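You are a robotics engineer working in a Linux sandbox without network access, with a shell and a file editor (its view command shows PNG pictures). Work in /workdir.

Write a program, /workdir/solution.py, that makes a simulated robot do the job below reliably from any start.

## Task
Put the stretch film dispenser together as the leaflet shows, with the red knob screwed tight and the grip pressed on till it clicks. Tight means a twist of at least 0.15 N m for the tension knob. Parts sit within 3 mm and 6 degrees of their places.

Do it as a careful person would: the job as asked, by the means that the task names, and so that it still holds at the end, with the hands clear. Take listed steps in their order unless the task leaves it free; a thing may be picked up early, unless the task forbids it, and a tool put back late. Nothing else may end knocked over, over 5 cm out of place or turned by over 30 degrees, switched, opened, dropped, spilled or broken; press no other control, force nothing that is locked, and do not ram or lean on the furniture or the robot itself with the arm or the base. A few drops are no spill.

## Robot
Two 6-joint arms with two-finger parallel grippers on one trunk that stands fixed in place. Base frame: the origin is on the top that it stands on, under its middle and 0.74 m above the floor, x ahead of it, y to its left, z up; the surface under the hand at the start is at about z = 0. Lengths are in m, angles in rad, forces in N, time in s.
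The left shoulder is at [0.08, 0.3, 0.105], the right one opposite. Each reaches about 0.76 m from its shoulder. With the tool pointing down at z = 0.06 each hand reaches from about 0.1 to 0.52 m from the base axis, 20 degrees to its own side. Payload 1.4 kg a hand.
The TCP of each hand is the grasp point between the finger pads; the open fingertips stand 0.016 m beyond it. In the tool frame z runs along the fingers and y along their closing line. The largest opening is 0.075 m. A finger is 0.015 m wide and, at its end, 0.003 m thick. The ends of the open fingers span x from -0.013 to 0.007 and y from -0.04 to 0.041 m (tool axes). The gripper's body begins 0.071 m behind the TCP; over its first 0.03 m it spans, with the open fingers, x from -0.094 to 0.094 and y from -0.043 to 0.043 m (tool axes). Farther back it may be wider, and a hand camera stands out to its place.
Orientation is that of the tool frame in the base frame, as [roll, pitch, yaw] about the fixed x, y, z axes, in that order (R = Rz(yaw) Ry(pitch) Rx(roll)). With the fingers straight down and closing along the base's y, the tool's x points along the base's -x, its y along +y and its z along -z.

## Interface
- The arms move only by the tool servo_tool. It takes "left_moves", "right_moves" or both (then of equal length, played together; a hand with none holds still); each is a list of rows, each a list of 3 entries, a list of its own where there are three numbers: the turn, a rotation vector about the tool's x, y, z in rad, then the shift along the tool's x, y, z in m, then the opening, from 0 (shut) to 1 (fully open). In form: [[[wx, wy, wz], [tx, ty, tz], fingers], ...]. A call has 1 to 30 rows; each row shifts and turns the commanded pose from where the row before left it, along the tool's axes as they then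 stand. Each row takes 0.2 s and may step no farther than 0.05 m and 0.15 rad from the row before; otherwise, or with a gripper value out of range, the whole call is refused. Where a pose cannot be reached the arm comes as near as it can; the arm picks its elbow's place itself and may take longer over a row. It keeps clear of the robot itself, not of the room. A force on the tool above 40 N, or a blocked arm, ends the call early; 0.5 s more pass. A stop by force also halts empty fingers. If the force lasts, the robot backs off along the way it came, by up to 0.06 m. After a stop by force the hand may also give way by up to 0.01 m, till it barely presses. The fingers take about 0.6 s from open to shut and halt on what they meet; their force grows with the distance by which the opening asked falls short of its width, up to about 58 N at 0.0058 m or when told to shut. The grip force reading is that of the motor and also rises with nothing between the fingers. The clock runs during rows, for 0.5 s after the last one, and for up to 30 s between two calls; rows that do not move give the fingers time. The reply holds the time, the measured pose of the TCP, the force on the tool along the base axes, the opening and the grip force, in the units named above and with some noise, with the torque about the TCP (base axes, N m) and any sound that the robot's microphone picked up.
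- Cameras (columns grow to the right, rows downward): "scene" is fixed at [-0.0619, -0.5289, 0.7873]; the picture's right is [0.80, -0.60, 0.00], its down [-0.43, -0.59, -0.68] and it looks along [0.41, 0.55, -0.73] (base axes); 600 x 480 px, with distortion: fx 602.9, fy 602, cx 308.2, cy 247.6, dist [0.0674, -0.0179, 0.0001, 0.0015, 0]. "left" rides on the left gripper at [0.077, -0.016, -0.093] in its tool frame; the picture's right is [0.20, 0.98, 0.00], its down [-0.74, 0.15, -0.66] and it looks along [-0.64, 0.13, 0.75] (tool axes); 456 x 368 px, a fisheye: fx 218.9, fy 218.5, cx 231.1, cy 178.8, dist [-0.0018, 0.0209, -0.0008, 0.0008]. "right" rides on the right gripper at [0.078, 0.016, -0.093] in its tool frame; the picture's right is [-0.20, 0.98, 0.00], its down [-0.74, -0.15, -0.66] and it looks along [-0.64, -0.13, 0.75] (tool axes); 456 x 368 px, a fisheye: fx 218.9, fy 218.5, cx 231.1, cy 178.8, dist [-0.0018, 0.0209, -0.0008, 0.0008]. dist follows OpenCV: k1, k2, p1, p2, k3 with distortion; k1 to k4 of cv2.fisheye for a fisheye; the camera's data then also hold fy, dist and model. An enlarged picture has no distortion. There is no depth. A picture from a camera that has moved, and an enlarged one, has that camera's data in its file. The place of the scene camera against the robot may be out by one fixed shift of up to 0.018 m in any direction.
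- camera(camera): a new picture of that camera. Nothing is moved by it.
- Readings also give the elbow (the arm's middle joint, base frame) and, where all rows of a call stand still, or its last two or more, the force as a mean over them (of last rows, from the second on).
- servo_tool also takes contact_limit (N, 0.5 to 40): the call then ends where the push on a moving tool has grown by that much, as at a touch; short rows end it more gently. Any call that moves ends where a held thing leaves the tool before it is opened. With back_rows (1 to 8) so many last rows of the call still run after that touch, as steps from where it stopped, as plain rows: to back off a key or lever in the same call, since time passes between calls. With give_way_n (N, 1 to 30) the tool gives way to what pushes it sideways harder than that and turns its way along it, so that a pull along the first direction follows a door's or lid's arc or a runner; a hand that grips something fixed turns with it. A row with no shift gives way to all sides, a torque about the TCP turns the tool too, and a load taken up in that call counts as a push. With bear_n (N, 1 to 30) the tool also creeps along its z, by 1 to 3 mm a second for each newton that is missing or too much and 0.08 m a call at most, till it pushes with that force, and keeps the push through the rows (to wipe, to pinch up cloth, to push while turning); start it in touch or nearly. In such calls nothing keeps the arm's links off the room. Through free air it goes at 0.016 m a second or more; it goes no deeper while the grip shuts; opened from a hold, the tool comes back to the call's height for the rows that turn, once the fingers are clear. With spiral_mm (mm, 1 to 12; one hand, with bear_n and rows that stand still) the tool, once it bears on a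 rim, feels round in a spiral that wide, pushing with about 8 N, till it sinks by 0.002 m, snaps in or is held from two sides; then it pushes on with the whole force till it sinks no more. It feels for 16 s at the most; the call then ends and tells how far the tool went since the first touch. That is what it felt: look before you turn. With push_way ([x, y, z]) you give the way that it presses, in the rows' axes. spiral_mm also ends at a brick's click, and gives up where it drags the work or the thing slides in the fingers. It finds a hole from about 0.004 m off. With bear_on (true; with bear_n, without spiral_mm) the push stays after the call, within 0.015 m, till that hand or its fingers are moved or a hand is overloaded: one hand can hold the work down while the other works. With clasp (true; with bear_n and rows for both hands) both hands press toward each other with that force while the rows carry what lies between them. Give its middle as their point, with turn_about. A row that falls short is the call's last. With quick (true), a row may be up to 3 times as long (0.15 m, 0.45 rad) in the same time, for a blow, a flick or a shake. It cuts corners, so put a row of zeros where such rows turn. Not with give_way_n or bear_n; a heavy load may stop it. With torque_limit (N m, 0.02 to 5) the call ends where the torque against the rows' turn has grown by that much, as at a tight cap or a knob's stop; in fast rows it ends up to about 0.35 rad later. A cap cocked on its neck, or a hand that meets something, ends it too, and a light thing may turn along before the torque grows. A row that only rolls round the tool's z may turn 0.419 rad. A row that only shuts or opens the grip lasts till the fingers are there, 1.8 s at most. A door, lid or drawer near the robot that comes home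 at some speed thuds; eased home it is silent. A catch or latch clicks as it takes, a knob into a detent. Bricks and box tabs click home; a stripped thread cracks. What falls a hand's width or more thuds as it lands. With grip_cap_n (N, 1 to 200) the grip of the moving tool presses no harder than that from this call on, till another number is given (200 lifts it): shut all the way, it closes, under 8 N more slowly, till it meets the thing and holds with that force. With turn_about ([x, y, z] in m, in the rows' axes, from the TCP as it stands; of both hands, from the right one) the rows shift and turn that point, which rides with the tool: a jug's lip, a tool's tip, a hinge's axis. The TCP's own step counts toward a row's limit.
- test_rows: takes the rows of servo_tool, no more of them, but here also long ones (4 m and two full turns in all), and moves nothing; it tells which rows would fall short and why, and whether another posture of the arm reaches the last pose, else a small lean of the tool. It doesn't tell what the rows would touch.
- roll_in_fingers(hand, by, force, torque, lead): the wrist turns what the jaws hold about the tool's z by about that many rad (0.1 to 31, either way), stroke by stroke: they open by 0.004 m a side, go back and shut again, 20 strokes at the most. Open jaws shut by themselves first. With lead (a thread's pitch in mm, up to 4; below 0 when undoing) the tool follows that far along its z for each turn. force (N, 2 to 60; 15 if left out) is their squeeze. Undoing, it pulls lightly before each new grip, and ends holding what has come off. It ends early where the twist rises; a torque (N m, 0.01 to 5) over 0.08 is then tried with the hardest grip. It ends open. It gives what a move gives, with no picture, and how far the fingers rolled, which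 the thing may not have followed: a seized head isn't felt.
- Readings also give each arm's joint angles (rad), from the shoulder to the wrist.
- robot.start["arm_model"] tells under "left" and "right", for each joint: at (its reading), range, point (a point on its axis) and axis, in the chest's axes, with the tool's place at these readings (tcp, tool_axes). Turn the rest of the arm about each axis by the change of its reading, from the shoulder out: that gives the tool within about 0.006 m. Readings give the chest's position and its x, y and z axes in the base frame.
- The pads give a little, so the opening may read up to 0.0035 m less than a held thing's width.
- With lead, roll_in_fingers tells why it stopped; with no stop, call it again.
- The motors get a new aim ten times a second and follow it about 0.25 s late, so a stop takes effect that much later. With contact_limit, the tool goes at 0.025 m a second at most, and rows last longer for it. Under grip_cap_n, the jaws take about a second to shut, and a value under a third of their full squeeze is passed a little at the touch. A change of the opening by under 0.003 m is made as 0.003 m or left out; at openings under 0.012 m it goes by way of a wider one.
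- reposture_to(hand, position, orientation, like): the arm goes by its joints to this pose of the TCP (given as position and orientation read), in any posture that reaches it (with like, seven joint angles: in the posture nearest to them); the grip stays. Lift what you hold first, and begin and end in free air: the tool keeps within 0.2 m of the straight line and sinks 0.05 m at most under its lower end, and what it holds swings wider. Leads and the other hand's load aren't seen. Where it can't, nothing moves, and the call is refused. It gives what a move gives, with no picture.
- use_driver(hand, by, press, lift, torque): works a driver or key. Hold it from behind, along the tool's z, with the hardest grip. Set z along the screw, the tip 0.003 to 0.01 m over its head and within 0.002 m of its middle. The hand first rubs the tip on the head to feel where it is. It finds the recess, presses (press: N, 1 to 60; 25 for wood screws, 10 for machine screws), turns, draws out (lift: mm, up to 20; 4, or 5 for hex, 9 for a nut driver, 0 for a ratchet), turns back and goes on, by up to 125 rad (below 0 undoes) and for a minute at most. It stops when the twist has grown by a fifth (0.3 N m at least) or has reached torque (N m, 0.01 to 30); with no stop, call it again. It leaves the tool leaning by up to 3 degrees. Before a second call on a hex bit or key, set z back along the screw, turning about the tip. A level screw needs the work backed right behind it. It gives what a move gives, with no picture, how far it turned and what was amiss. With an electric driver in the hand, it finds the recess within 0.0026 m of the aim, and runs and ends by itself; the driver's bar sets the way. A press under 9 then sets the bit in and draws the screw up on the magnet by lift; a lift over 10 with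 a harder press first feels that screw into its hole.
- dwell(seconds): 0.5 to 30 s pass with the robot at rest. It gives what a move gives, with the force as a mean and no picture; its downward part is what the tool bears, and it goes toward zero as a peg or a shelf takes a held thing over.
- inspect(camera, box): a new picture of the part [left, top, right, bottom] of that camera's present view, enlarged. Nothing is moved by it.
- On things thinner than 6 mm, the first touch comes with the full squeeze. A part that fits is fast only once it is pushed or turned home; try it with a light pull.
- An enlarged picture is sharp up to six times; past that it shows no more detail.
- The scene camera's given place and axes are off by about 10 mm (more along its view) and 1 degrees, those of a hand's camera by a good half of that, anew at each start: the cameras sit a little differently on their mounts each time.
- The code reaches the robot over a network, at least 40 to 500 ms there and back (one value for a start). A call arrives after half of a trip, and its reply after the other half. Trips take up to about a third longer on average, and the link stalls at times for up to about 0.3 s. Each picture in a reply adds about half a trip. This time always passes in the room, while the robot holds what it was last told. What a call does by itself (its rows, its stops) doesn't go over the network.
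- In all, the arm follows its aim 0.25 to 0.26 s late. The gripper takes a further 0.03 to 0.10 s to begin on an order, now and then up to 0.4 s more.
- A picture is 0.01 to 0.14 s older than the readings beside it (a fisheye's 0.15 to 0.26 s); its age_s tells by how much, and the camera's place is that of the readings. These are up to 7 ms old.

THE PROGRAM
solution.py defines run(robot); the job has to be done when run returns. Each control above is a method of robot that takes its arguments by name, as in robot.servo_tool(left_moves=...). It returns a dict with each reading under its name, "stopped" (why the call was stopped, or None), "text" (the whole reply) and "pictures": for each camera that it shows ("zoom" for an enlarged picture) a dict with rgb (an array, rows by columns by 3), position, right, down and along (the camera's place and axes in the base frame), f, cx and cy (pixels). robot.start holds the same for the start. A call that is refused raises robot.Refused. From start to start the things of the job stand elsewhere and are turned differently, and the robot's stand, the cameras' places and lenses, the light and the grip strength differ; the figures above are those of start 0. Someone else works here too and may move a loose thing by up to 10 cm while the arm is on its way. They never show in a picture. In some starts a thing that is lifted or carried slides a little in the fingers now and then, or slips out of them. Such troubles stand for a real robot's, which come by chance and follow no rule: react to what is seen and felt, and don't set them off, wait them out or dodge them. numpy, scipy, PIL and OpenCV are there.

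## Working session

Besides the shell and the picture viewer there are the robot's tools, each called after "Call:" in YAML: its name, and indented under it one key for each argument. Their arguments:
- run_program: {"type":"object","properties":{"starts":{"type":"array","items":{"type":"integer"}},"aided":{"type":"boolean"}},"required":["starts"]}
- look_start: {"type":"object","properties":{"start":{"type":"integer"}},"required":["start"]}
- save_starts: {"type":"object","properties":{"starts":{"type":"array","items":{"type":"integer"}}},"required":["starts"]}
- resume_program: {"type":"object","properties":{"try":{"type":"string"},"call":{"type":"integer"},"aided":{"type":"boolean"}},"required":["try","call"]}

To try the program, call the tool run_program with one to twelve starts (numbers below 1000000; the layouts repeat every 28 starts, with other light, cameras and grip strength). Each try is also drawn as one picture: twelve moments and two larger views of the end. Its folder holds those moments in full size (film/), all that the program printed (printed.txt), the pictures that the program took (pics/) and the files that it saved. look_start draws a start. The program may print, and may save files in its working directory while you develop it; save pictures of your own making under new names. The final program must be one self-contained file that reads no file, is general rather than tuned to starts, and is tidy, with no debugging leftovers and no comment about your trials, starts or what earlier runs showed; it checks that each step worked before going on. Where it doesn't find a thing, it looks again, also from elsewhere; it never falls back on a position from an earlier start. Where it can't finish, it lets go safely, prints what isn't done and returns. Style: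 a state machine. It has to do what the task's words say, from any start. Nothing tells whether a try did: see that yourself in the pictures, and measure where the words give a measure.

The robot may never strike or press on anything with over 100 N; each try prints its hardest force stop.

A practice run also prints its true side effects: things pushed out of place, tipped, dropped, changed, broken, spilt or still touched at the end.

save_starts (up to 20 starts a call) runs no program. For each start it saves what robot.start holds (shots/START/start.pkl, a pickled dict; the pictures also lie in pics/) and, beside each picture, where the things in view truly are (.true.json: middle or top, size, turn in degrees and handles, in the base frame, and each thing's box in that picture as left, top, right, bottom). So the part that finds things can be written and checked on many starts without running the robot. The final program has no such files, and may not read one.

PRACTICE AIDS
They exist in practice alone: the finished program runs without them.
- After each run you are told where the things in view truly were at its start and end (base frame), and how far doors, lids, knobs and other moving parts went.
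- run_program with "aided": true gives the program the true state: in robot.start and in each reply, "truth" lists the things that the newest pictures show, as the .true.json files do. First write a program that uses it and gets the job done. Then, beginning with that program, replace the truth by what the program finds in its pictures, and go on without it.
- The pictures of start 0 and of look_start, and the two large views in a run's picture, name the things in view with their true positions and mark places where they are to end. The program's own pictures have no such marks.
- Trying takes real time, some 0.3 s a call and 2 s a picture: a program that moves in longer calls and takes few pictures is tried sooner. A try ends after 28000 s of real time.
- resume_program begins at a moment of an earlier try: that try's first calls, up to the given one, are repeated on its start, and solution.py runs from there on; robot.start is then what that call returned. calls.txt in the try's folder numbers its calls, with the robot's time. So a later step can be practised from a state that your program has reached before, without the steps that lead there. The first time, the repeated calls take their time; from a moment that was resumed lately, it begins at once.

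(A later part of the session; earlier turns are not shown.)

```bash
cd /workdir && cat src/c_vision.py src/d_arm.py
```

```text
# ---------------------------------------------------------------- pictures

class View:
    """One picture with its lens. Points are in the camera's axes."""

    def __init__(self, data):
        self.rgb = data["rgb"]
        self.size = np.array(self.rgb.shape[1::-1])
        axes = np.array([data["right"], data["down"], data["along"]]).T
        self.given = pose(data["position"], Rotation.from_matrix(axes).as_matrix())
        self.f = np.array([data["f"], data.get("fy", data["f"])])
        self.centre = np.array([data["cx"], data["cy"]])
        self.dist = np.array(data.get("dist", np.zeros(5)), float)
        self.fisheye = data.get("model") == "fisheye"
        self.smooth = cv2.GaussianBlur(self.rgb.astype(np.float32), (0, 0), 0.8) + 12
        self.log = np.log(self.smooth)
        self.light = self.log.mean(axis=2)
        chroma = self.log @ CHROMA.T
        grey = (norm(chroma) < 0.2) & (self.light > 3.8) & (self.light < 5.4)
        self.chroma = chroma - (np.median(chroma[grey], axis=0) if grey.sum() > 100 else 0)

    def project(self, P):
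        k = self.dist
        if self.fisheye:
            r = norm(P[:, :2]) + 1e-12
            t = np.arctan2(r, P[:, 2])
            t = t * (1 + k[0] * t ** 2 + k[1] * t ** 4 + k[2] * t ** 6 + k[3] * t ** 8)
            return P[:, :2] * (t / r)[:, None] * self.f + self.centre
        x, y = (P[:, :2] / np.maximum(P[:, 2:], 0.003)).T
        r2 = np.minimum(x * x + y * y, 2.0)
        g = 1 + k[0] * r2 + k[1] * r2 ** 2 + k[4] * r2 ** 3
        return np.c_[x * g + 2 * k[2] * x * y + k[3] * (r2 + 2 * x * x),
                     y * g + k[2] * (r2 + 2 * y * y) + 2 * k[3] * x * y] * self.f + self.centre

    def rays(self, uv):
        K = np.array([[self.f[0], 0, self.centre[0]], [0, self.f[1], self.centre[1]], [0, 0, 1]])
        undo = cv2.fisheye.undistortPoints if self.fisheye else cv2.undistortPoints
        xy = undo(np.asarray(uv, float).reshape(-1, 1, 2), K, self.dist).reshape(-1, 2)
        return unit(np.c_[xy, np.ones(len(xy))])

    def shows(self, uv, margin=3):
        return ((uv > margin) & (uv < self.size - 1 - margin)).all(axis=1)

    def mask(self, bodies, grow=0):
        """The pixels that these convex bodies fill."""
        out = np.zeros(self.light.shape, np.uint8)
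        for body in bodies:
            if body[:, 2].max() > 0.01:
                uv = self.project(body)
                cv2.fillConvexPoly(out, np.round(np.clip(uv[hull(uv)], -2e4, 2e4) * 8).astype(np.int32), 1, shift=3)
        return cv2.dilate(out, np.ones((2 * grow + 1,) * 2, np.uint8)) > 0

    def strength(self, tone):
        """How strongly each pixel has this tone."""
        if tone == "dark":
            return np.where(norm(self.chroma) < 0.2, -self.light, -9)
        hue, spread = HUES[tone]
        off = wrap(np.arctan2(self.chroma[..., 1], self.chroma[..., 0]) - hue * DEG)
        return norm(self.chroma) * (np.abs(off) < spread * DEG)


def hull(uv):
    return cv2.convexHull(uv.astype(np.float32), returnPoints=False)[:, 0]


def within(polygon, points, margin):
    side = np.roll(polygon, -1, axis=0) - polygon
    out = unit(np.c_[side[:, 1], -side[:, 0]])
    return (points @ out.T - (out * polygon).sum(axis=1)).max(axis=1) < margin


def bodies_of(shape, T):
    return [apply(T, body) for _, body in shape]


def outline(view, shape, T, hidden):
    """Points along the visible outline of a shape: (tone, shape points, pixels, outward normals) a body.

    Bodies of one tone merge, later bodies cover earlier ones, and one without a tone only covers."""
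    placed = bodies_of(shape, T)
    flat = [view.project(P) for P in placed]
    hulls = [hull(uv) for uv in flat]
    found = []
    for k, ((tone, body), P, uv, a) in enumerate(zip(shape, placed, flat, hulls)):
        if tone is None or len(a) < 3:
            continue
        b = np.roll(a, -1)
        side = uv[b] - uv[a]
        ends = np.r_[0, np.cumsum(norm(side))]
        s = np.arange(2, ends[-1], max(4, ends[-1] / 3000))
        i = np.searchsorted(ends, s) - 1
        t = ((s - ends[i]) / (ends[i + 1] - ends[i]))[:, None]
        pixels = uv[a[i]] + side[i] * t
        t = t * P[a[i], 2:] / (t * P[a[i], 2:] + (1 - t) * P[b[i], 2:])
        points = body[a[i]] * (1 - t) + body[b[i]] * t
        keep = view.shows(pixels) & (apply(T, points)[:, 2] > 0.02)
        keep[keep] = ~hidden[tuple(pixels[keep].astype(int).T[::-1])]
        for j, (other, _) in enumerate(shape):
            if j != k and (j > k or other == tone) and keep.any() and len(hulls[j]) > 2:
                keep[keep] = ~within(flat[j][hulls[j]], pixels[keep], -0.3 if other == tone else 3)
        if keep.any():
            found.append((tone, points[keep], pixels[keep], unit(np.c_[side[i, 1], -side[i, 0]])[keep]))
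    return found


def find_edges(view, tone, pixels, normals, reach):
    """How far along each normal the edge of a thing of this tone lies, and how clear it is (0 to 1)."""
    s = np.arange(-reach - 4, reach + 4.1, 0.5)
    along = np.c_[-normals[:, 1], normals[:, 0]]
    grids = [((pixels + along * a)[:, None] + normals[:, None] * s[:, None]).astype(np.float32) for a in (-1.5, 0, 1.5)]
    colour = np.mean([cv2.remap(view.smooth, g[..., 0], g[..., 1], cv2.INTER_LINEAR, borderMode=cv2.BORDER_REPLICATE)
                      for g in grids], axis=0)
    drop = np.log(np.roll(colour, 2, axis=1) / np.roll(colour, -2, axis=1)) / 2
    if tone == "steel":
        score = 0.5 * norm(drop)
    elif tone == "dark":
        score = -drop.mean(axis=2)
    else:
        score = drop @ (level(HUES[tone][0] * DEG)[:2] @ CHROMA)
    if tone == "green":
        score = np.maximum(score, 0.15 * norm(drop))
    peak = (score > np.roll(score, 1, axis=1)) & (score >= np.roll(score, -1, axis=1)) & (np.abs(s) <= reach)
    best = np.argmax(np.minimum(score, 0.04 + 0.25 * score) * peak * np.exp(-0.8 * (s / reach) ** 2), axis=1)
    rows = np.arange(len(pixels))
    clear = np.clip((score[rows, best] - 0.008) / 0.022, 0, 1) * peak[rows, best]
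    near = np.clip(best[:, None] + np.arange(-5, 6), 0, len(s) - 1)
    patch = colour[rows[:, None], near]
    slope = np.maximum((np.diff(patch, axis=1) * unit(patch[:, -1] - patch[:, 0])[:, None]).sum(axis=2), 0) ** 2
    return s[best] + slope @ np.arange(-2.25, 2.3, 0.5) / (slope.sum(axis=1) + 1e-9), clear


class Fit:
    """A shape's pose T in the camera's axes, found by laying its outline on the edges in the views.

    leeway holds how far it may be from `expected` along and about its own axes; cover holds bodies in front of it.
    support is the share of the visible outline that lies on edges."""

    def __init__(self, views, shape, expected, leeway, cover=(), start=None, reach=0.02):
        self.T = expected if start is None else start
        self.support, self.shares, self.points = 0.0, {}, 0
        hidden = [view.mask(cover, 2 + int(0.006 * view.f[0])) for view in views]
        x = untwist(inv(expected) @ self.T)
        for share in (1, 0.7, 0.5, 0.3, 0.2, 0.1, 0, 0):
            rows = []
            for view, mask in zip(views, hidden):
                span = int(max(3, reach * share * view.f[0]))
                for tone, points, pixels, normals in outline(view, shape, self.T, mask):
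                    off, clear = find_edges(view, tone, pixels, normals, span)
                    flat = [view.project(apply(expected @ twist(x + d), points)) for d in np.r_[np.eye(6), np.zeros((1, 6))] * 1e-6]
                    slopes = np.array([((uv - flat[6]) * normals).sum(axis=1) for uv in flat[:6]]).T * 1e6
                    rows.append((slopes, off, clear, np.full(len(off), max(0.9, span / 4)), np.full(len(off), tone)))
            if sum(len(row[1]) for row in rows) < 12:
                return
            J, off, clear, width, tones = (np.concatenate(column) for column in zip(*rows))
            step, stiff = np.zeros(6), np.diag(1 / np.square(leeway))
            for slack in (3, 2, 1.5, 1, 1, 1):
                weight = clear / (1 + ((off - J @ step) / (width * slack)) ** 2) ** 2 / 4
                self.information = J.T @ (J * weight[:, None]) + stiff
                step = np.linalg.solve(self.information, J.T @ (weight * off) - stiff @ x)
            x = x + step
            self.T = expected @ twist(x)
        on_edge = (np.abs(off - J @ step) < 1.5) & (clear > 0.3)
        self.support, self.points = on_edge.mean(), int(on_edge.sum())
        self.shares = {tone: on_edge[tones == tone].mean() for tone in set(tones)}


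def slide_onto(view, shape, tone, T, cover, reach):
    """Turn a pose about the camera, by up to reach, to where the shape's bodies of this tone best cover it."""
    inner = view.mask(bodies_of([part for part in shape if part[0] == tone], T))
    if not inner.any():
        return T
    value, hidden = view.strength(tone), view.mask(cover)
    if tone == "dark":
        value = np.clip((value - np.percentile(value[~hidden], 40) - 0.3) * 5, -1, 1)
    else:
        value = np.clip((value - 0.22) * 8, -1, 1)
    value[hidden] = 0
    rim = cv2.dilate(inner.astype(np.uint8), np.ones((17, 17), np.uint8)) > 0
    r = int(reach * view.f[0]) + 1
    match = cv2.matchTemplate(np.pad(value.astype(np.float32), r), (2.0 * inner - rim).astype(np.float32), cv2.TM_CCORR)
    shift = np.array(np.unravel_index(match.argmax(), match.shape))[::-1] - r
    middle = np.argwhere(inner).mean(axis=0)[::-1]
    return pose(R=swing(*view.rays([middle, middle + shift]))) @ T


def patches(view, tone, hidden):
    """Connected patches of a tone, cut at several strengths, as masks."""
    value = view.strength(tone)
    cuts = np.arange(-4.9, -3.2, 0.13) if tone == "dark" else (0.14, 0.22, 0.32, 0.48)
    for cut in cuts:
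        mask = cv2.morphologyEx(((value > cut) & ~hidden).astype(np.uint8), cv2.MORPH_OPEN, np.ones((2, 2), np.uint8))
        for contour in cv2.findContours(mask, cv2.RETR_EXTERNAL, cv2.CHAIN_APPROX_NONE)[0]:
            if 25 < cv2.contourArea(contour) < 0.6 * mask.size:
                yield cv2.drawContours(np.zeros_like(mask), [contour], -1, 1, -1) > 0


# ---------------------------------------------------------------- the arms

class Setback(Exception):
    """A step did not work."""


class Chain:
    """An arm's kinematics. Its fourth reading is the third joint; the third reading never moves."""

    JOINTS = [0, 1, 3, 4, 5, 6]

    def __init__(self, start, side):
        model, chest = start["arm_model"][side], np.array(start["chest position"])
        self.at = np.array(model["at"])[self.JOINTS]
        self.range = np.array(model["range"])[self.JOINTS]
        self.points = np.array(model["point"])[self.JOINTS] + chest
        self.axes = unit(np.array(model["axis"])[self.JOINTS])
        self.tool = pose(model["tcp"] + chest, Rotation.from_matrix(np.array(model["tool_axes"]).T).as_matrix())
        self.wrist = self.points[5] + self.axes[5] * ((self.points[4] - self.points[5]) @ self.axes[5])
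        self.wrist_in_tool = apply(inv(self.tool), self.wrist)

    def forward(self, q):
        T = np.eye(4)
        for point, axis, angle in zip(self.points, self.axes, q - self.at):
            T = T @ turn_about(point, rot(axis * angle))
        return T @ self.tool

    def inverse(self, T):
        P, A, across = self.points, self.axes, self.axes[1]
        wrist = apply(T, self.wrist_in_tool)
        swivel = angle_about(A[0], self.wrist - P[0], wrist - P[0])
        back = rot(-A[0] * swivel)
        wrist, turn = P[0] + back @ (wrist - P[0]), back @ T[:3, :3] @ self.tool[:3, :3].T
        pitch = angle_about(across, A[5], turn @ A[5])
        span = wrist - rot(across * pitch) @ (self.wrist - P[3]) - P[1]
        upper, fore = P[2] - P[1], P[3] - P[2]
        a, b, c = norm([upper, fore, span])
        if not abs(a - b) < c < a + b:
            return None
        elbow = np.arccos((c * c - a * a - b * b) / (2 * a * b)) - angle_about(across, upper, fore)
        shoulder = angle_about(across, upper + rot(across * elbow) @ fore, span)
        turn = rot(-across * pitch) @ turn
        sideways = angle_about(A[4], A[5], turn @ A[5])
        roll = angle_about(A[5], across, rot(-A[4] * sideways) @ turn @ across)
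        middle = self.range.mean(axis=1)
        return middle + wrap(self.at + [swivel, shoulder, elbow, pitch - shoulder - elbow, sideways, roll] - middle)


def straight(start, goal, step=0.02, turn=0.08):
    w, d = rotvec(inv(start) @ goal), goal[:3, 3] - start[:3, 3]
    n = int(max(norm(d) / step, norm(w) / turn)) + 1
    return [pose(start[:3, 3] + d * t, start[:3, :3] @ rot(w * t)) for t in np.arange(1, n + 1) / n]


def raised(T, by):
    return pose(Z * by) @ T


class Arm:
    """One arm with its camera. Poses are true ones: the joints' offsets are allowed for."""

    def __init__(self, robot, readings, side):
        self.robot, self.readings, self.side = robot, readings, side
        self.chain = Chain(robot.start, side)
        self.base = self.chain.points[0]
        self.outward = np.sign(self.base[1])
        self.offsets = np.zeros(6)
        self.lens = View(robot.start["pictures"][side])
        self.given_mount = self.mount = inv(self.read_pose) @ self.lens.given
        self.opening = FULL_OPENING
        self.load, self.held = None, None
        self.aim = np.eye(4)
        self.sounds = []

    def read(self, name):
        return np.array(self.readings[f"{self.side}_{name}"])

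    @property
    def read_pose(self):
        return pose(self.read("position"), Rotation.from_euler("xyz", self.read("orientation")).as_matrix())

    @property
    def width(self):
        return float(self.read("grip_width"))

    @property
    def tool(self):
        return self.chain.forward(self.chain.inverse(self.read_pose) + self.offsets)

    @property
    def load_shape(self):
        """The held part's shape; the rubber grip is flattened between the fingers."""
        across, squash = self.held[1, :3], 0.07 * (self.load is GRIP)
        return moved(self.load.shape, pose(R=np.eye(3) - squash * np.outer(across, across)))

    def joints(self, T):
        q = self.chain.inverse(T)
        return None if q is None else q - self.offsets

    def slack(self, T):
        """How far the joints stay from their ends at this pose."""
        q = self.joints(T)
        return -1.0 if q is None else min((q - self.chain.range[:, 0]).min(), (self.chain.range[:, 1] - q).min())

    def bearing(self, point):
        return heading(point - self.base)

    def arc(self, start, goal):
        """The poses along an even move of the joints."""
        a, b = self.chain.inverse(start), self.chain.inverse(goal)
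        n = int(np.abs(b - a) @ [16, 14, 12, 10, 8, 8] * 0.6) + 1
        while True:
            path = [start] + [self.chain.forward(a + (b - a) * t) for t in np.arange(1, n + 1) / n]
            steps = np.array([untwist(inv(p) @ q) for p, q in zip(path, path[1:])])
            excess = max(norm(steps[:, :3]).max() / 0.032, norm(steps[:, 3:]).max() / 0.13)
            if excess <= 1:
                return path[1:]
            n = int(n * excess) + 1

    def play(self, rows, **limits):
        """Run rows; tells whether they all ran."""
        for first in range(0, len(rows), 30):
            batch = rows[first:first + 30]
            reply = self.robot.servo_tool(**{self.side + "_moves": batch}, **limits)
            self.readings.update(reply)
            self.sounds.append(str(reply.get("heard")))
            for turn, shift, _ in batch:
                self.aim = self.aim @ pose(shift, rot(turn))
            if self.load and self.width < self.load.width - 0.012:
                kind, self.load = self.load, None
                raise Setback(f"the {kind.name} is not in the hand")
            if reply["stopped"] or "out of reach" in reply["text"]:
                return False
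        return True

    def row(self, step=np.eye(4)):
        return [list(rotvec(step)), list(step[:3, 3]), 0.0 if self.load else self.opening / FULL_OPENING]

    def follow(self, path, rest=0, **limits):
        """Take the tool through these poses, and rest for some rows."""
        joints = [self.joints(T) for T in path]
        if any(q is None for q in joints):
            raise Setback("a pose is out of reach")
        poses = [self.read_pose]
        for q in joints:
            poses += straight(poses[-1], self.chain.forward(q), 0.045, 0.145)
        return self.play([self.row(inv(a) @ b) for a, b in zip(poses, poses[1:])] + [self.row()] * rest, **limits)

    def line(self, goal, step=0.02, rest=0, **limits):
        return self.follow(straight(self.tool, goal, step), rest, **limits)

    def retrace(self, aim, rise):
        """Take back the rows since the arm had this aim, and so its push, and rise a little more."""
        aims = [self.aim] + straight(self.aim, aim @ pose(self.tool[2, :3] * rise), 0.01)
        self.play([self.row(inv(a) @ b) for a, b in zip(aims, aims[1:])] + [self.row()])

    def wiggle(self, radius):
        """Go once round a small level circle and back to its middle."""
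        ring = [np.zeros(3)] + [radius * level(a) for a in np.arange(9) * np.pi / 4] + [np.zeros(3)]
        self.play([self.row(pose((b - a) @ self.tool[:3, :3])) for a, b in zip(ring, ring[1:])])

    def settle(self, goal, within=0.0005, tries=4, point=TIP):
        """Nudge the tool against its friction until a point of it is where the goal has it."""
        for _ in range(tries):
            if norm(apply(self.tool, point) - apply(goal, point)) < within:
                break
            self.line(goal, rest=1)

    def open(self, opening):
        self.load, self.opening = None, opening
        self.play([self.row()] * 2)

    def shut(self, kind, squeeze):
        self.load = kind
        self.play([self.row()] * 3, grip_cap_n=squeeze)

    def pause(self):
        self.readings.update(self.robot.dwell(seconds=0.5))

    def look(self, points=None, margin=0.0):
        """A picture, enlarged round these points if any are given; None if they are out of view."""
        if points is None:
            data = self.robot.camera(camera=self.side)["pictures"][self.side]
        else:
            near = apply(inv(self.tool @ self.mount), points)
            uv, grow = self.lens.project(near), 4 + margin * self.lens.f[0] / norm(near.mean(axis=0))
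            low, high = np.maximum(uv.min(axis=0) - grow, 0), np.minimum(uv.max(axis=0) + grow, self.lens.size)
            if (high - low).min() < 16:
                return None
            data = self.robot.inspect(camera=self.side, box=[int(v) for v in np.r_[low, high]])["pictures"]["zoom"]
        view = View(data)
        view.joints = self.chain.inverse(self.read_pose)
        view.tool = self.chain.forward(view.joints + self.offsets)
        view.camera = view.tool @ self.mount
        view.fingers = bodies_of(finger_shape(self.width), inv(self.mount))
        return view
```

```bash
cd /workdir && cat src/e_room.py src/f_sight.py
```

```text
# ---------------------------------------------------------------- room to move

def distance(points, solid):
    """From points to an upright rounded block (x, half length, half width, rounding, bottom, top)."""
    x, length, width, rounding, low, high = solid
    side = np.hypot(np.maximum(np.abs(points[:, 0] - x) - length, 0), np.maximum(np.abs(points[:, 1]) - width, 0)) - rounding
    up = np.maximum(low - points[:, 2], points[:, 2] - high)
    return (np.hypot(np.maximum(side, 0), np.maximum(up, 0)) + np.minimum(np.maximum(side, up), 0)).min()


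class Room:
    """Where the things are, and the ways for a hand between them."""

    def __init__(self):
        self.loose = {}
        self.fitted = []
        self.frame = None
        self.floor = BOARD + SPINDLE_TOP

    def things(self):
        """Each known thing with its pose."""
        known = dict(self.loose)
        if self.frame is not None:
            known.update({kind: self.frame @ seat_of(kind) for kind in self.fitted})
            known[FRAME] = self.frame
        return known

    def gap(self, points, skip=()):
        """The least distance from points to the things, and to the tub and the leaflet behind the board."""
        gaps = [1.0]
        for kind, T in self.things().items():
            if kind not in skip:
                local = apply(inv(T), points)
                gaps += [distance(local, solid) for solid in kind.solids]
        if self.frame is not None:
            ahead, aside, z = self.frame[0, 3] + 0.177 - points[:, 0], points[:, 1] - self.frame[1, 3], points[:, 2]
            gaps += [np.max([ahead + 0.005, aside + 0.29, z - 0.08], axis=0).min(),
                     np.max([0.94 * (ahead + 0.36 * z), -0.26 - aside, z - 0.27], axis=0).min()]
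        return min(gaps)

    def clearance(self, arm, T, opening, skip=(), flying=False, load=None):
        """How clear the hand is at a pose; below zero if it collides or is out of reach.

        Only while flying do the fingers and the load have to keep off the board."""
        if arm.slack(T) < 0.07:
            return -1.0
        body = apply(T, HAND_POINTS)
        points = apply(T, np.vstack([HAND_POINTS, finger_points(round(opening, 3))] + ([] if load is None else [load])))
        own_base = distance(points - arm.base * [1, 1, 0], (0, 0, 0, 0.07, 0, 0.16))
        gaps = [self.gap(points, skip), own_base, (points if flying else body)[:, 2].min() - self.floor]
        if self.frame is not None:
            rods = apply(inv(T) @ self.frame, ROD_POINTS[:, :3])
            gaps += [(norm(rods - np.clip(rods, *block)) - ROD_POINTS[:, 3]).min() for block in HAND_BLOCKS]
        return min(gaps)

    def flight(self, arm, T):
        if arm.load is None:
            return self.clearance(arm, T, arm.opening, flying=True)
        return self.clearance(arm, T, arm.load.width, flying=True, load=apply(arm.held, arm.load.corners[::6]))

    def route(self, arm, goal):
        """The freest way to a pose, over the things where that is needed, and by how much it is less free than wished."""
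        start, best = arm.tool, (None, 1.0)
        for height, squared in [(h, False) for h in np.r_[0, np.arange(0.08, 0.33, 0.04)]] + [(h, True) for h in (0.16, 0.2, 0.24, 0.28)]:
            up = self.aloft(arm, start, height) if not squared else self.aloft(arm, self.squared(arm, start), height)
            over = self.aloft(arm, self.squared(arm, goal) if squared else goal, height)
            if up is None or over is None:
                continue
            join = arm.arc if squared else lambda a, b: [] if a is b else straight(a, b, 0.025)
            path = join(start, up) + arm.arc(up, over) + join(over, goal)
            gaps = np.array([self.flight(arm, T) for T in [start] + path])
            places = np.array([T[:3, 3] for T in [start] + path])
            wished = np.minimum(gaps[0] + 0.2 * norm(places - places[0]), gaps[-1] + 0.2 * norm(places - places[-1]))
            lack = (np.minimum(wished - 0.003, 0.025) - gaps).max()
            if lack < best[1] and (lack <= 0 or gaps[1:].min() > 0.001):
                best = (path, lack)
            if lack <= 0:
                break
        return best

    def travel(self, arm, goal):
        path, _ = self.route(arm, goal)
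        if path is None:
            raise Setback(f"there is no free way for the {arm.side} arm")
        if not arm.follow(path, rest=1):
            raise Setback(f"the {arm.side} arm was stopped on its way")

    @staticmethod
    def squared(arm, T):
        """The pose turned to face away from the arm's foot."""
        return turn_about(T[:3, 3], rot(Z * (arm.bearing(T[:3, 3]) - facing(T)))) @ T

    @staticmethod
    def aloft(arm, T, height):
        """The pose at this height at least, leaning outward as far as the arm needs."""
        if T[2, 3] >= height:
            return T if arm.slack(T) > -0.5 else None
        across = np.cross(level(arm.bearing(T[:3, 3])), Z)
        for lean in np.arange(0, 50, 5) * DEG:
            higher = pose([T[0, 3], T[1, 3], height], rot(across * lean) @ T[:3, :3])
            if arm.slack(higher) > 0.12:
                return higher
        return None

    def vantages(self, arm, target, distances, tilts, ahead, clear):
        """Free poses from which the camera sees a point, `ahead` degrees off the tool's z toward the fingertips."""
        found = []
        for far in distances:
            for tilt in tilts:
                for turn in range(-60, 61, 15):
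                    R = tool_axes(arm.bearing(target) + turn * DEG, tilt * DEG)
                    T = pose(target - R @ (far * rot(-Y * ahead * DEG) @ Z + arm.mount[:3, 3]), R)
                    if arm.slack(T) > 0.15 and self.flight(arm, T) > clear:
                        found.append(T)
        return found


# ---------------------------------------------------------------- finding things

def resting_poses(kind):
    """The ways in which a thing can rest on the board at the origin; a lying one has its z along x."""
    poses = [] if kind is GRIP else [pose(Z * BOARD)]
    if kind in (BLACK_PLUG, ORANGE_PLUG, KNOB):
        poses.append(pose(Z * (BOARD + kind.height), rot(X * np.pi)))
    if kind not in (FRAME, DISC, COLLAR):
        poses.append(pose([-kind.height / 2, 0, BOARD + kind.radius], rot(Y * (np.pi / 2 + 0.025 * (kind is GRIP)))))
    return poses


def lies(T):
    return abs(T[2, 2]) < 0.7


def on_level(view, pixels, z):
    """Where the rays through pixels meet a level plane."""
    rays = view.rays(pixels) @ view.camera[:3, :3].T
    return view.camera[:3, 3] + rays * ((z - view.camera[2, 3]) / np.minimum(rays[:, 2:], -0.02))


def sightings(view, kind, cover):
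    """Likely places of a thing in a wide picture, best first; each is a list of poses that it may have there."""
    hidden, to_camera, found = view.mask(cover, 2), inv(view.camera), []
    for patch in patches(view, kind.tone, hidden):
        pixels = np.argwhere(patch)[:, ::-1]
        for rest in resting_poses(kind):
            height = apply(rest, kind.middle)[2]
            ground = on_level(view, pixels[::1 + len(pixels) // 300], height)
            middle = np.median(ground, axis=0)
            if not (0.0 < middle[0] < 0.58 and abs(middle[1]) < 0.7):
                continue
            along = heading(np.linalg.eigh(np.cov(ground[:, :2].T))[1][:, 1])
            turns = (0, -0.3, 0.3, np.pi / 2) if kind is FRAME or lies(rest) else (0,)
            for turn in turns:
                T = pose(middle * [1, 1, 0], rot(Z * (along + turn))) @ rest
                drawn = view.mask(bodies_of(kind.shape, to_camera @ T)) & ~hidden
                overlap = (drawn & patch).sum() / (drawn | patch).sum()
                if overlap > 0.4:
                    found.append((overlap, T))
    places = []
    for overlap, T in sorted(found, key=lambda pair: -pair[0]):
        place = next((p for p in places if norm((apply(T, kind.middle) - apply(p[0], kind.middle))[:2]) < 0.03), None)
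        if place is None:
            places.append([T])
        elif all(abs(T[2, 2] - U[2, 2]) > 0.5 for U in place):
            place.append(T)
    return places[:4]


def stands_out(view, tone, bodies, cover):
    """Whether the picture has this tone where the bodies are, more than round them."""
    free = ~view.mask(cover, 3)
    inner = view.mask(bodies)
    rim = view.mask(bodies, 10) & ~inner & free
    if (inner & free).sum() < 200 or rim.sum() < 50:
        return False
    if tone == "dark":
        return np.percentile(view.light[rim], 65) - np.median(view.light[inner & free]) > 0.25
    return (view.strength(tone)[inner & free] > 0.15).mean() > 0.45


def match(view, shape, T, axes, leeway, cover, reach=0.025, slide=None):
    """Fit a shape that is expected at T; leeway is in `axes`. Gives the fit, with its pose as .pose."""
    local, expected = moved(shape, inv(axes) @ T), inv(view.camera) @ axes
    start = expected
    if slide:
        slid = slide_onto(view, local, shape[0][0], expected, cover, slide)[:3, 3]
        up = expected[:3, 2]
        start = pose(slid * (expected[:3, 3] @ up) / (slid @ up), expected[:3, :3])
    fit = Fit([view], local, expected, leeway, cover, start, reach)
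    fit.pose = view.camera @ fit.T @ inv(axes) @ T
    return fit


def match_resting(view, kind, poses, cover):
    """Fit a loose part that rests near one of these poses; None if it is not there."""
    best = (0.6, None)
    for T in poses:
        middle = apply(T, kind.middle)
        for turn in (0, np.pi) if lies(T) else (0, np.pi / 9, -np.pi / 9) if kind is KNOB else (0,):
            for slide in (0.2, None):
                fit = match(view, kind.shape, turn_about(middle, rot(Z * turn)) @ T, pose(middle),
                            [0.03, 0.03, 0.005, 0.015, 0.015, 0.3], cover, 0.04, slide)
                afloat = apply(fit.pose, kind.corners)[:, 2].min() - BOARD
                merit = fit.support - (afloat / 0.03) ** 2 + 0.03 * T[2, 2]
                if merit > best[0] and fit.points > 40 and stands_out(view, kind.tone, bodies_of(kind.shape, inv(view.camera) @ fit.pose), cover):
                    best = (merit, fit)
    return best[1]


def fit_fingers(arm):
    """Find how the camera truly sits against the fingers; tells whether that worked."""
    shape, tips = finger_shape(arm.width), box([0.004, -0.009], [-0.045, 0.045], [0.016, -0.01])
    view = arm.look(apply(arm.tool, tips), 0.008)
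    local, expected, fits = moved(shape, pose(-TIP)), inv(arm.given_mount) @ pose(TIP), []
    for depth in (0, -0.007, 0.007, -0.014, 0.014):
        start = raised(expected, depth)
        start = pose(slide_onto(view, local, "dark", start, [], 0.12)[:3, 3], expected[:3, :3])
        fits.append(Fit([view], local, expected, [0.008] * 3 + [0.008] * 3, start=start, reach=0.03))
    best = max(fits, key=lambda fit: fit.support)
    if best.support > 0.7:
        arm.mount = arm.finger_mount = pose(TIP) @ inv(best.T)
    return best.support > 0.7


def calibrate(arms, sights, frame):
    """Set the joints' offsets so that all sights of the frame agree; gives its pose and the sights' misfits."""
    def unpack(x):
        mounts = [turn_about(TIP, rot(x[9 + 9 * k:12 + 9 * k])) @ arm.finger_mount for k, arm in enumerate(arms)]
        return pose([x[0], x[1], BOARD], rot(Z * x[2])), [x[3 + 9 * k:9 + 9 * k] for k in range(len(arms))], mounts

    def misfits(x):
        T, offsets, mounts = unpack(x)
        return np.array([untwist(inv(T) @ arms[k].chain.forward(joints + offsets[k]) @ mounts[k] @ seen)
                         for k, joints, seen in sights]) / ([0.0015] * 3 + [0.006] * 3)

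    spread = np.r_[[10] * 3, ([0.04] * 6 + [0.008] * 3) * len(arms)]
    x = np.r_[frame[:2, 3], heading(frame[:3, 0]), np.zeros(9 * len(arms))]
    x = least_squares(lambda x: np.r_[misfits(x).ravel(), x / spread], x, loss="soft_l1", f_scale=2, x_scale=0.01).x
    frame, offsets, mounts = unpack(x)
    for arm, offset, mount in zip(arms, offsets, mounts):
        arm.offsets, arm.mount = offset, mount
    return frame, norm(misfits(x))
```

```bash
cd /workdir && sed -n 1,370p src/g_job.py
```

```text
# ---------------------------------------------------------------- the job

MOST_STEPS, MOST_SETBACKS = 260, 14
TIGHT = 0.48
TIGHT_ROOMS = (0.0, -0.003, -0.006)

# A way to grip a part: its pose on the board, its pose in the hand, and the opening of the fingers.
Grasp = namedtuple("Grasp", "kind arm place held opening")


class Job:
    """A state machine: each state does one step, checks it and gives the next state."""

    def __init__(self, robot):
        self.robot, readings = robot, dict(robot.start)
        self.left, self.right = self.arms = [Arm(robot, readings, side) for side in ("left", "right")]
        self.room = Room()
        self.sights = []
        self.frame = self.kind = self.arm = self.spin = self.knob = None
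        self.tight = False
        self.troubles, self.setbacks = (Setback, robot.Refused), 0

    def run(self):
        state = self.rise
        for _ in range(MOST_STEPS):
            try:
                state = state()
            except self.troubles as trouble:
                print("Setback:", trouble)
                self.setbacks += 1
                state = self.recover if self.setbacks <= MOST_SETBACKS else None
            if state is None:
                break
        self.finish()

    # ---- looking

    def cover(self, arm, view, kind=None, T=None):
        """What may hide a thing at T, or else all that is known, as bodies in the camera's axes."""
        bodies = []
        for other, U in self.room.things().items():
            if other is FRAME and kind is not FRAME:
                bodies += bodies_of(frame_shape(self.room.fitted)[0 if T is None else 1:], U)
            elif other is not kind and other in self.room.loose:
                bodies += bodies_of(other.shape, U)
        if T is not None:
            eye = view.camera[:2, 3]
            bodies = [b for b in bodies if norm(b.mean(axis=0)[:2] - eye) < norm(apply(T, kind.middle)[:2] - eye) - 0.01]
        for holder in self.arms:
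            if holder.load not in (None, kind):
                bodies += bodies_of(holder.load.shape, holder.tool @ holder.held)
        return view.fingers + [apply(inv(view.camera), b) for b in bodies]

    def see_frame(self, arm, T, rough=False, behind=()):
        """Fit the frame, which stands near T, maybe behind some bodies; None if it is not seen well."""
        shape = frame_shape(self.room.fitted)
        view = arm.look(np.vstack(bodies_of(shape, T))[::5], 0.035 if rough else 0.008)
        if view is None:
            return None
        cover = self.cover(arm, view, FRAME, T) + [apply(inv(view.camera), body) for body in behind]
        if rough:
            fits = [match(view, shape, U, U, [0.03] * 3 + [0.08, 0.08, 0.2], cover, 0.06, 0.25)
                    for U in (T, T @ pose(R=rot(Z * np.pi)))]
        else:
            fits = [match(view, shape, T, T, [0.005] * 3 + [0.012, 0.012, 0.02], cover, reach) for reach in (0.02, 0.05, 0.09)]
        best = max(fits, key=lambda fit: fit.support)
        best.sight = (self.arms.index(arm), view.joints, inv(view.camera) @ best.pose)
        return best if best.support > 0.6 and best.points > 80 else None

    def see_rod(self, arm):
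        """Fit the bare part of the held part's rod alone; None if it is not seen well."""
        kind, T = arm.load, self.room.frame
        shape = [(tone, body) for tone, body in frame_shape(self.room.fitted) if tone == "steel" and body[0, 0] * kind.rod_x > 0]
        view = arm.look(np.vstack(bodies_of(shape, T)), 0.012) if shape else None
        if view is None:
            return None
        tip, cover = T @ seat_of(kind, kind.rod_top), self.cover(arm, view, FRAME, T)
        across = unit(np.cross(tip[:3, 3] - view.camera[:3, 3], Z))
        shifts = [pose(across * shift) for shift in np.arange(-9, 9.1, 1.5) * MM]
        best = max((match(view, shape, S @ T, S @ tip, [0.003] * 3 + [0.01, 0.01, 0.001], cover, 0.015) for S in shifts),
                   key=lambda fit: fit.support)
        return best if best.support > 0.68 and best.points > 40 else None

    def see_loose(self, arm, kind, poses):
        """Measure a loose part that rests near one of these poses and note where it is; tells whether it was there."""
        view = arm.look(apply(poses[0], kind.corners), 0.015)
        fit = view and match_resting(view, kind, poses, self.cover(arm, view, kind, poses[0]))
        if fit:
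            self.room.loose[kind] = fit.pose
        return bool(fit)

    def see_neighbours(self, arm, kind):
        """Measure anew the loose parts that are near this one."""
        loose = self.room.loose
        near = [other for other in loose if other is not kind and norm(loose[other][:3, 3] - loose[kind][:3, 3]) < 0.16]
        view = near and arm.look()
        for other in near:
            fit = match_resting(view, other, [loose[other]], self.cover(arm, view, other, loose[other]))
            if fit:
                loose[other] = fit.pose

    def see_load(self, arm):
        """Measure how the part sits in the fingers; tells whether it is there."""
        kind, tool = arm.load, arm.tool
        view = arm.look(apply(tool @ arm.held, kind.corners), 0.008)
        if view is None or abs(arm.width - kind.width) > 0.008:
            return False
        fits = [match(view, arm.load_shape, view.tool @ arm.held, view.tool @ pose(TIP), [0.008, 0.002, 0.008, 0.015, 0.12, 0.015],
                      view.fingers, reach) for reach in (0.025, 0.08)]
        best = max(fits, key=lambda fit: fit.support)
        if best.support > 0.5:
            arm.held = inv(view.tool) @ best.pose
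        return best.support > 0.5 or stands_out(view, kind.tone, bodies_of(kind.shape, inv(arm.mount) @ arm.held), view.fingers)

    def see_from_side(self, arm, T):
        """The pose in the frame of the part that an arm holds near T, as the other arm's camera sees it."""
        kind, watcher = arm.load, self.other(arm)
        frame = self.see_frame(watcher, self.room.frame)
        view = frame and watcher.look(apply(frame.pose @ T, kind.corners), 0.012)
        if not view:
            return None
        expected = frame.pose @ T
        cover = view.fingers + bodies_of(finger_shape(arm.width), inv(view.camera) @ expected @ inv(arm.held))
        fit = max((match(view, arm.load_shape, expected, expected, [0.003] * 3 + [0.05, 0.05, 0.02], cover, reach)
                   for reach in (0.015, 0.04)), key=lambda fit: fit.support)
        return inv(frame.pose) @ fit.pose if fit.support > 0.6 and fit.points > 30 else None

    def see_fitted(self, arm, kind):
        """How far above its seat a part is; None if it is not seen near it."""
        frame = self.see_frame(arm, self.room.frame, behind=bodies_of(kind.shape, self.room.frame @ seat_of(kind)))
        seat = (frame.pose if frame else self.room.frame) @ seat_of(kind)
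        view = arm.look(apply(seat, kind.corners), 0.02)
        if view is None:
            return None
        cover, sideways = self.cover(arm, view, kind, seat), 0.0007 if frame else 0.004
        shape = [("steel", body) for _, body in (kind.shape[-1:] if kind is ORANGE_PLUG else kind.shape)]
        fit = max((match(view, shape, raised(seat, up), raised(seat, up), [sideways, sideways, 0.003, 0.01, 0.01, 0.01], cover, 0.012)
                   for up in np.arange(-0.003, 0.021, 0.003)), key=lambda fit: fit.support)
        return (inv(seat) @ fit.pose)[2, 3] if fit.support > 0.55 and fit.points > 40 else None

    def see_knob(self, arm):
        """Measure where the knob is on the spindle and how its lobes stand; tells whether it was seen."""
        view = arm.look(apply(self.knob, KNOB.corners), 0.008)
        shape = [("steel", body) for _, body in KNOB.shape]
        guesses = [self.knob @ pose(R=rot(Z * turn * DEG)) for turn in (0, -20, 20)]
        fit = view and max((match(view, shape, T, T, [0.002, 0.002, 0.003, 0.015, 0.015, 0.15], view.fingers, reach)
                            for T in guesses for reach in (0.015, 0.035)), key=lambda fit: fit.support)
        if fit and fit.support > 0.55:
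            self.knob = levelled(fit.pose, KNOB.middle)
        return bool(fit and fit.support > 0.55)

    def scan(self, arm, kinds):
        """Look for parts in a wide picture from where the hand is."""
        view = arm.look()
        for kind in kinds:
            self.room.loose.pop(kind, None)
        for kind in kinds:
            any(self.see_loose(arm, kind, poses) for poses in sightings(view, kind, self.cover(arm, view)))

    def lookouts(self, attempt):
        """Take the hands in turn to places that overlook the board; each attempt has other places."""
        reach, yaws = ((0.26, (10, -35)), (0.32, (-55, -12, 30)), (0.22, (45, -5, -50)))[attempt % 3]
        for arm in self.arms:
            for yaw in np.array(yaws) * DEG * arm.outward:
                place = pose(arm.base * [1, 1, 0] + reach * level(yaw), tool_axes(yaw, 15 * DEG))
                self.use(arm)
                self.room.travel(arm, self.room.aloft(arm, place, 0.235))
                yield arm

    # ---- moving

    def park(self, arm, yaw=25, reach=0.24, lean=28):
        yaw = arm.outward * yaw * DEG
        home = pose(arm.base * [1, 1, 0] + reach * level(yaw) + Z * 0.26, tool_axes(yaw, lean * DEG))
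        if norm(arm.tool[:3, 3] - home[:3, 3]) > 0.03:
            self.room.travel(arm, home)

    def use(self, arm):
        """Take the other arm out of this one's way."""
        other = self.other(arm)
        if other.tool[1, 3] * other.outward < 0.3:
            self.park(other)
        self.arm = arm

    def other(self, arm):
        return self.left if arm is self.right else self.right

    def watch(self, arm, target):
        """Bring the other arm's camera to where it sees a point from the side of this arm's own camera."""
        watcher = self.other(arm)
        hand = apply(arm.tool, np.vstack([HAND_POINTS, finger_points(FULL_OPENING)]))
        own = unit(target - (arm.tool @ arm.mount)[:3, 3])
        watcher.opening, best = FULL_OPENING, (0, None)
        for T in self.room.vantages(watcher, target, (0.26, 0.31), (32, 42), 28, 0.025):
            sight = target - (T @ watcher.mount)[:3, 3]
            apart = norm(apply(T, np.vstack([HAND_POINTS, TIP]))[:, None] - hand).min()
            merit = min(abs(np.cross(own, unit(sight))[2]), 0.75) - norm(sight) + min(watcher.slack(T), 0.4) / 4
            if apart > 0.06 and merit > best[0]:
                best = (merit, T)
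        if best[1] is not None:
            self.room.travel(watcher, best[1])
        return best[1] is not None

    def sight_in(self, arm, mouth):
        """Measure the held part against its rod at this height; each camera is trusted across its line of sight."""
        arm.pause()
        self.check_load(arm)
        fit = self.see_frame(arm, self.room.frame) or self.see_rod(arm)
        if fit:
            self.room.frame = levelled(fit.pose, seat_of(arm.load, mouth)[:3, 3])
        to_frame = inv(self.room.frame)
        own = to_frame @ arm.tool @ arm.held
        side = self.see_from_side(arm, own)
        if side is not None:
            lines = [unit(own[:3, 3] - (to_frame @ a.tool @ a.mount)[:3, 3]) for a in (arm, self.other(arm))]
            along = [np.outer(line, line) for line in lines]
            shift = [np.eye(3) - 0.97 * along[0] if fit else 0.03 * np.eye(3), np.eye(3) - 0.97 * along[1]]
            turn = [A + 0.1 * np.eye(3) for A in along]
            move = np.linalg.solve(sum(shift), shift[1] @ (side[:3, 3] - own[:3, 3]))
            lean = np.linalg.solve(sum(turn), turn[1] @ rotvec(swing(own[:3, 2], side[:3, 2])))
            arm.held = inv(to_frame @ arm.tool) @ pose(own[:3, 3] + move, rot(lean) @ own[:3, :3])

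    def check_load(self, arm):
        if not self.see_load(arm):
            raise Setback(f"the {arm.load.name} does not sit well in the hand")

    def on_rod(self, height, aside=(0, 0, 0)):
        """The tool's pose that has the held part on its rod, with its foot at this height."""
        return self.room.frame @ pose(aside) @ seat_of(self.kind, height) @ self.spin @ inv(self.arm.held)

    def foot(self):
        """Where the held part's foot is in the frame, counted from the foot of its rod."""
        return (inv(self.room.frame @ seat_of(self.kind, 0)) @ self.arm.tool @ self.arm.held)[:3, 3]

    def enter(self, mouth, depth):
        """Ease the held part this far over the tip at this height; where it catches, lift it and aim anew."""
        arm = self.arm
        for attempt in range(7):
            for _ in range(3):
                arm.line(self.on_rod(mouth + 0.015), 0.007, rest=1)
                self.sight_in(arm, mouth)
                off = inv(self.on_rod(self.foot()[2]) @ arm.held) @ arm.tool @ arm.held
                if norm(off[:3, 3]) < 0.004 and norm(off[:2, 2]) < 3 * DEG:
                    break
            aim, aside = arm.aim, 0.0013 * level(attempt * 2.4) * (attempt > 1)
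            for height in mouth + np.linspace(0.011, -depth, 2 + int((0.011 + depth) / 0.004)):
                arm.line(self.on_rod(height, aside), 0.003)
                for radius in (0.003, 0.005):
                    if self.foot()[2] > height + 0.004 > mouth - 0.02 and height < mouth - 0.006 and self.kind is not KNOB:
                        arm.wiggle(radius)
                if self.foot()[2] > height + 0.008:
                    break
            if self.foot()[2] < mouth - depth / 2:
                return
            arm.retrace(aim, 0.005)
        raise Setback(f"the {self.kind.name} does not go onto its rod")

    def lower(self, end):
        """Lower the held part along its rod, which may guide it a little aside; tells whether it got to this height."""
        arm, start = self.arm, self.foot()[2]
        for height in np.linspace(start, end, 2 + int((start - end) / 0.015))[1:]:
            aim = arm.aim
            arm.line(self.on_rod(height, np.clip(self.foot(), -0.0008, 0.0008) * [1, 1, 0]), 0.005)
            if self.foot()[2] > height + 0.009:
                arm.retrace(aim, 0)
                return False
        return True

    def hover(self, kind, grasp, T, above):
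        """The grasp, raised till the fingertips are this far above the part."""
        return raised(grasp, apply(T, kind.corners)[:, 2].max() + above - apply(grasp, TIP)[2])

    def overlook(self, arm, kind, grasp, T):
        """The pose over a grasp from which the part is looked at first."""
        return self.room.aloft(arm, grasp, self.hover(kind, grasp, T, 0.05)[2, 3])

    def grasps(self, arm, kind, T, least=0.003):
        """Ways to grip a part that rests at T with at least this much room, best first; after setbacks their order varies."""
        room, options, found = self.room, [], []
        bearing = arm.bearing(T[:3, 3])
        if lies(T):
            point = apply(T, Z * kind.tip)
            for yaw in (heading(T[:3, 2]), heading(-T[:3, 2])):
                for tilt in np.array([0, -10, 10, -20, 20, -30, 32, 44]) * DEG:
                    R = tool_axes(yaw, tilt)
                    tip = point + R[:, 2] * (kind.width / 2 - 0.005 - 0.006 * abs(tilt)) / np.cos(tilt)
                    options.append((T, pose(tip - R @ TIP, R), abs(tilt) / DEG / 10))
        else:
            for spin in np.arange(0, 360, 60 if kind is KNOB else 12) * DEG:
                spun = T @ pose(R=rot(Z * spin))
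                turn = abs(wrap(heading(spun[:3, 0]) - bearing)) / DEG
                for tilt in np.r_[kind.tilt + np.array([0, -4, 6, 12]) * DEG, np.array([2, 12, 44]) * DEG] if turn < 105 else []:
                    R = tool_axes(0, tilt)
                    options.append((spun, spun @ pose(Z * kind.tip - R @ TIP, R), turn / 25 + abs(tilt - kind.tilt) / DEG / 5))
        chance = np.random.default_rng(self.setbacks)
        for spun, grasp, awkward in options:
            poses = [grasp, raised(grasp, 0.035), self.hover(kind, grasp, T, 0.008)]
            for opening, merit in ((kind.opening, 0), (kind.width + 0.009, -8)):
                clear = min(room.clearance(arm, U, opening, [kind]) for U in poses)
                over = self.overlook(arm, kind, grasp, T) if clear > least else None
                if over is not None and room.clearance(arm, over, opening, [kind]) > 0.008:
                    merit += min(clear, 0.016) / MM - awkward + chance.normal() * min(self.setbacks, 4)
                    found.append((merit, Grasp(kind, arm, spun, inv(grasp) @ spun, opening)))
                    break
        return [grasp for _, grasp in sorted(found, key=lambda pair: -pair[0])]

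    def placings(self, arm, kind, held, poses, skip=()):
        """The free spins about the vertical for these poses of a held part, best first."""
        found = []
        for spin in np.arange(0, 360, 8) * DEG:
            tools = [turn_about(T[:3, 3], rot(Z * spin)) @ T @ inv(held) for T in poses]
            slack = min(arm.slack(T) for T in tools)
            if slack > 0.1:
                turn = abs(wrap(facing(tools[0]) - arm.bearing(tools[0][:3, 3])))
                clear = min(self.room.clearance(arm, T, kind.opening, skip) for T in tools)
                if clear > 0.003:
                    found.append((min(clear, 0.025) * 1000 - turn / DEG / 10 + min(slack, 0.25) * 20, spin))
        return [pose(R=rot(Z * spin)) for _, spin in sorted(found, reverse=True)]

    def plan_fitting(self, arm, kind, held):
        """The spin with which a part so held can go over its rod; None if there is none."""
        heights = (kind.rod_top + 0.03, max(kind.seat, kind.rod_top - 0.05))
        poses = [self.room.frame @ seat_of(kind, height) for height in heights]
        return next(iter(self.placings(arm, kind, held, poses, self.room.fitted)), None)

    def fitter(self, kind):
        return self.right if kind is GRIP else self.left

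    def fitting_grasps(self, kind, T):
        """The grasps of a part that rests at T with which it can be fitted."""
        return (g for g in self.grasps(self.fitter(kind), kind, T)[:20] if self.plan_fitting(g.arm, kind, g.held) is not None)

    def any_grasps(self, kind, *rooms):
        return (g for least in rooms for arm in (self.right, self.left) for g in self.grasps(arm, kind, self.room.loose[kind], least)[:10])

    def choices(self):
        """What may be picked now, best first. Parts that the roll would box in, or that are in the way, are moved aside."""
        kind, loose = self.kind, self.room.loose
        spindle = apply(self.room.frame, X * SPINDLE_X)
        for other in PARTS[PARTS.index(ROLL) + 1:] if kind is ROLL else []:
            if norm((apply(loose[other], other.middle) - spindle)[:2]) < 0.1:
                yield from self.any_grasps(other, 0.003, *TIGHT_ROOMS)
        yield from self.fitting_grasps(kind, loose[kind])
        yield from self.any_grasps(kind, 0.003)
        for other in sorted(set(loose) - {kind}, key=lambda other: norm(loose[other][:3, 3] - loose[kind][:3, 3])):
            if norm(loose[other][:3, 3] - loose[kind][:3, 3]) < 0.17:
                yield from self.any_grasps(other, 0.003)
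        yield from self.any_grasps(kind, *TIGHT_ROOMS)

    def plan_pick(self):
        """The best grasp to which there is a free way."""
        for most_lack in (0.006, 0.02):
            for grasp in self.choices():
                kind, arm, T, held, arm.opening = grasp
                if self.room.route(arm, self.overlook(arm, kind, T @ inv(held), T))[1] < most_lack:
                    return grasp
        raise Setback(f"the {self.kind.name} cannot be gripped where it is")

    def plan_relay(self, arm, kind):
        """A pose on the board for the held part, from which it can be fitted."""
        room, rest = self.room, resting_poses(kind)[0]
        if lies(rest):
            rest = rest @ pose(R=rot(Z * heading(arm.held[2, :3])))
        spots = [room.frame[:3, 3] * [1, 1, 0] + [x, y, 0] for x in np.arange(-0.06, 0.1, 0.03) for y in np.arange(-0.26, -0.1, 0.03)]
        spots.sort(key=lambda p: 0.1 * norm(p - self.fitter(kind).base) - min(room.gap(p[None] + Z * 0.017), 0.085))
        for spot in spots:
            T = pose(spot) @ rest
            for spin in self.placings(arm, kind, arm.held, [T, raised(T, 0.04)])[:None if lies(rest) else 1]:
                turned = [turn_about(T[:3, 3], spin[:3, :3] @ rot(Z * more * DEG)) @ T for more in (0, -20, 20)]
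                if all(any(self.fitting_grasps(kind, U)) for U in turned):
```

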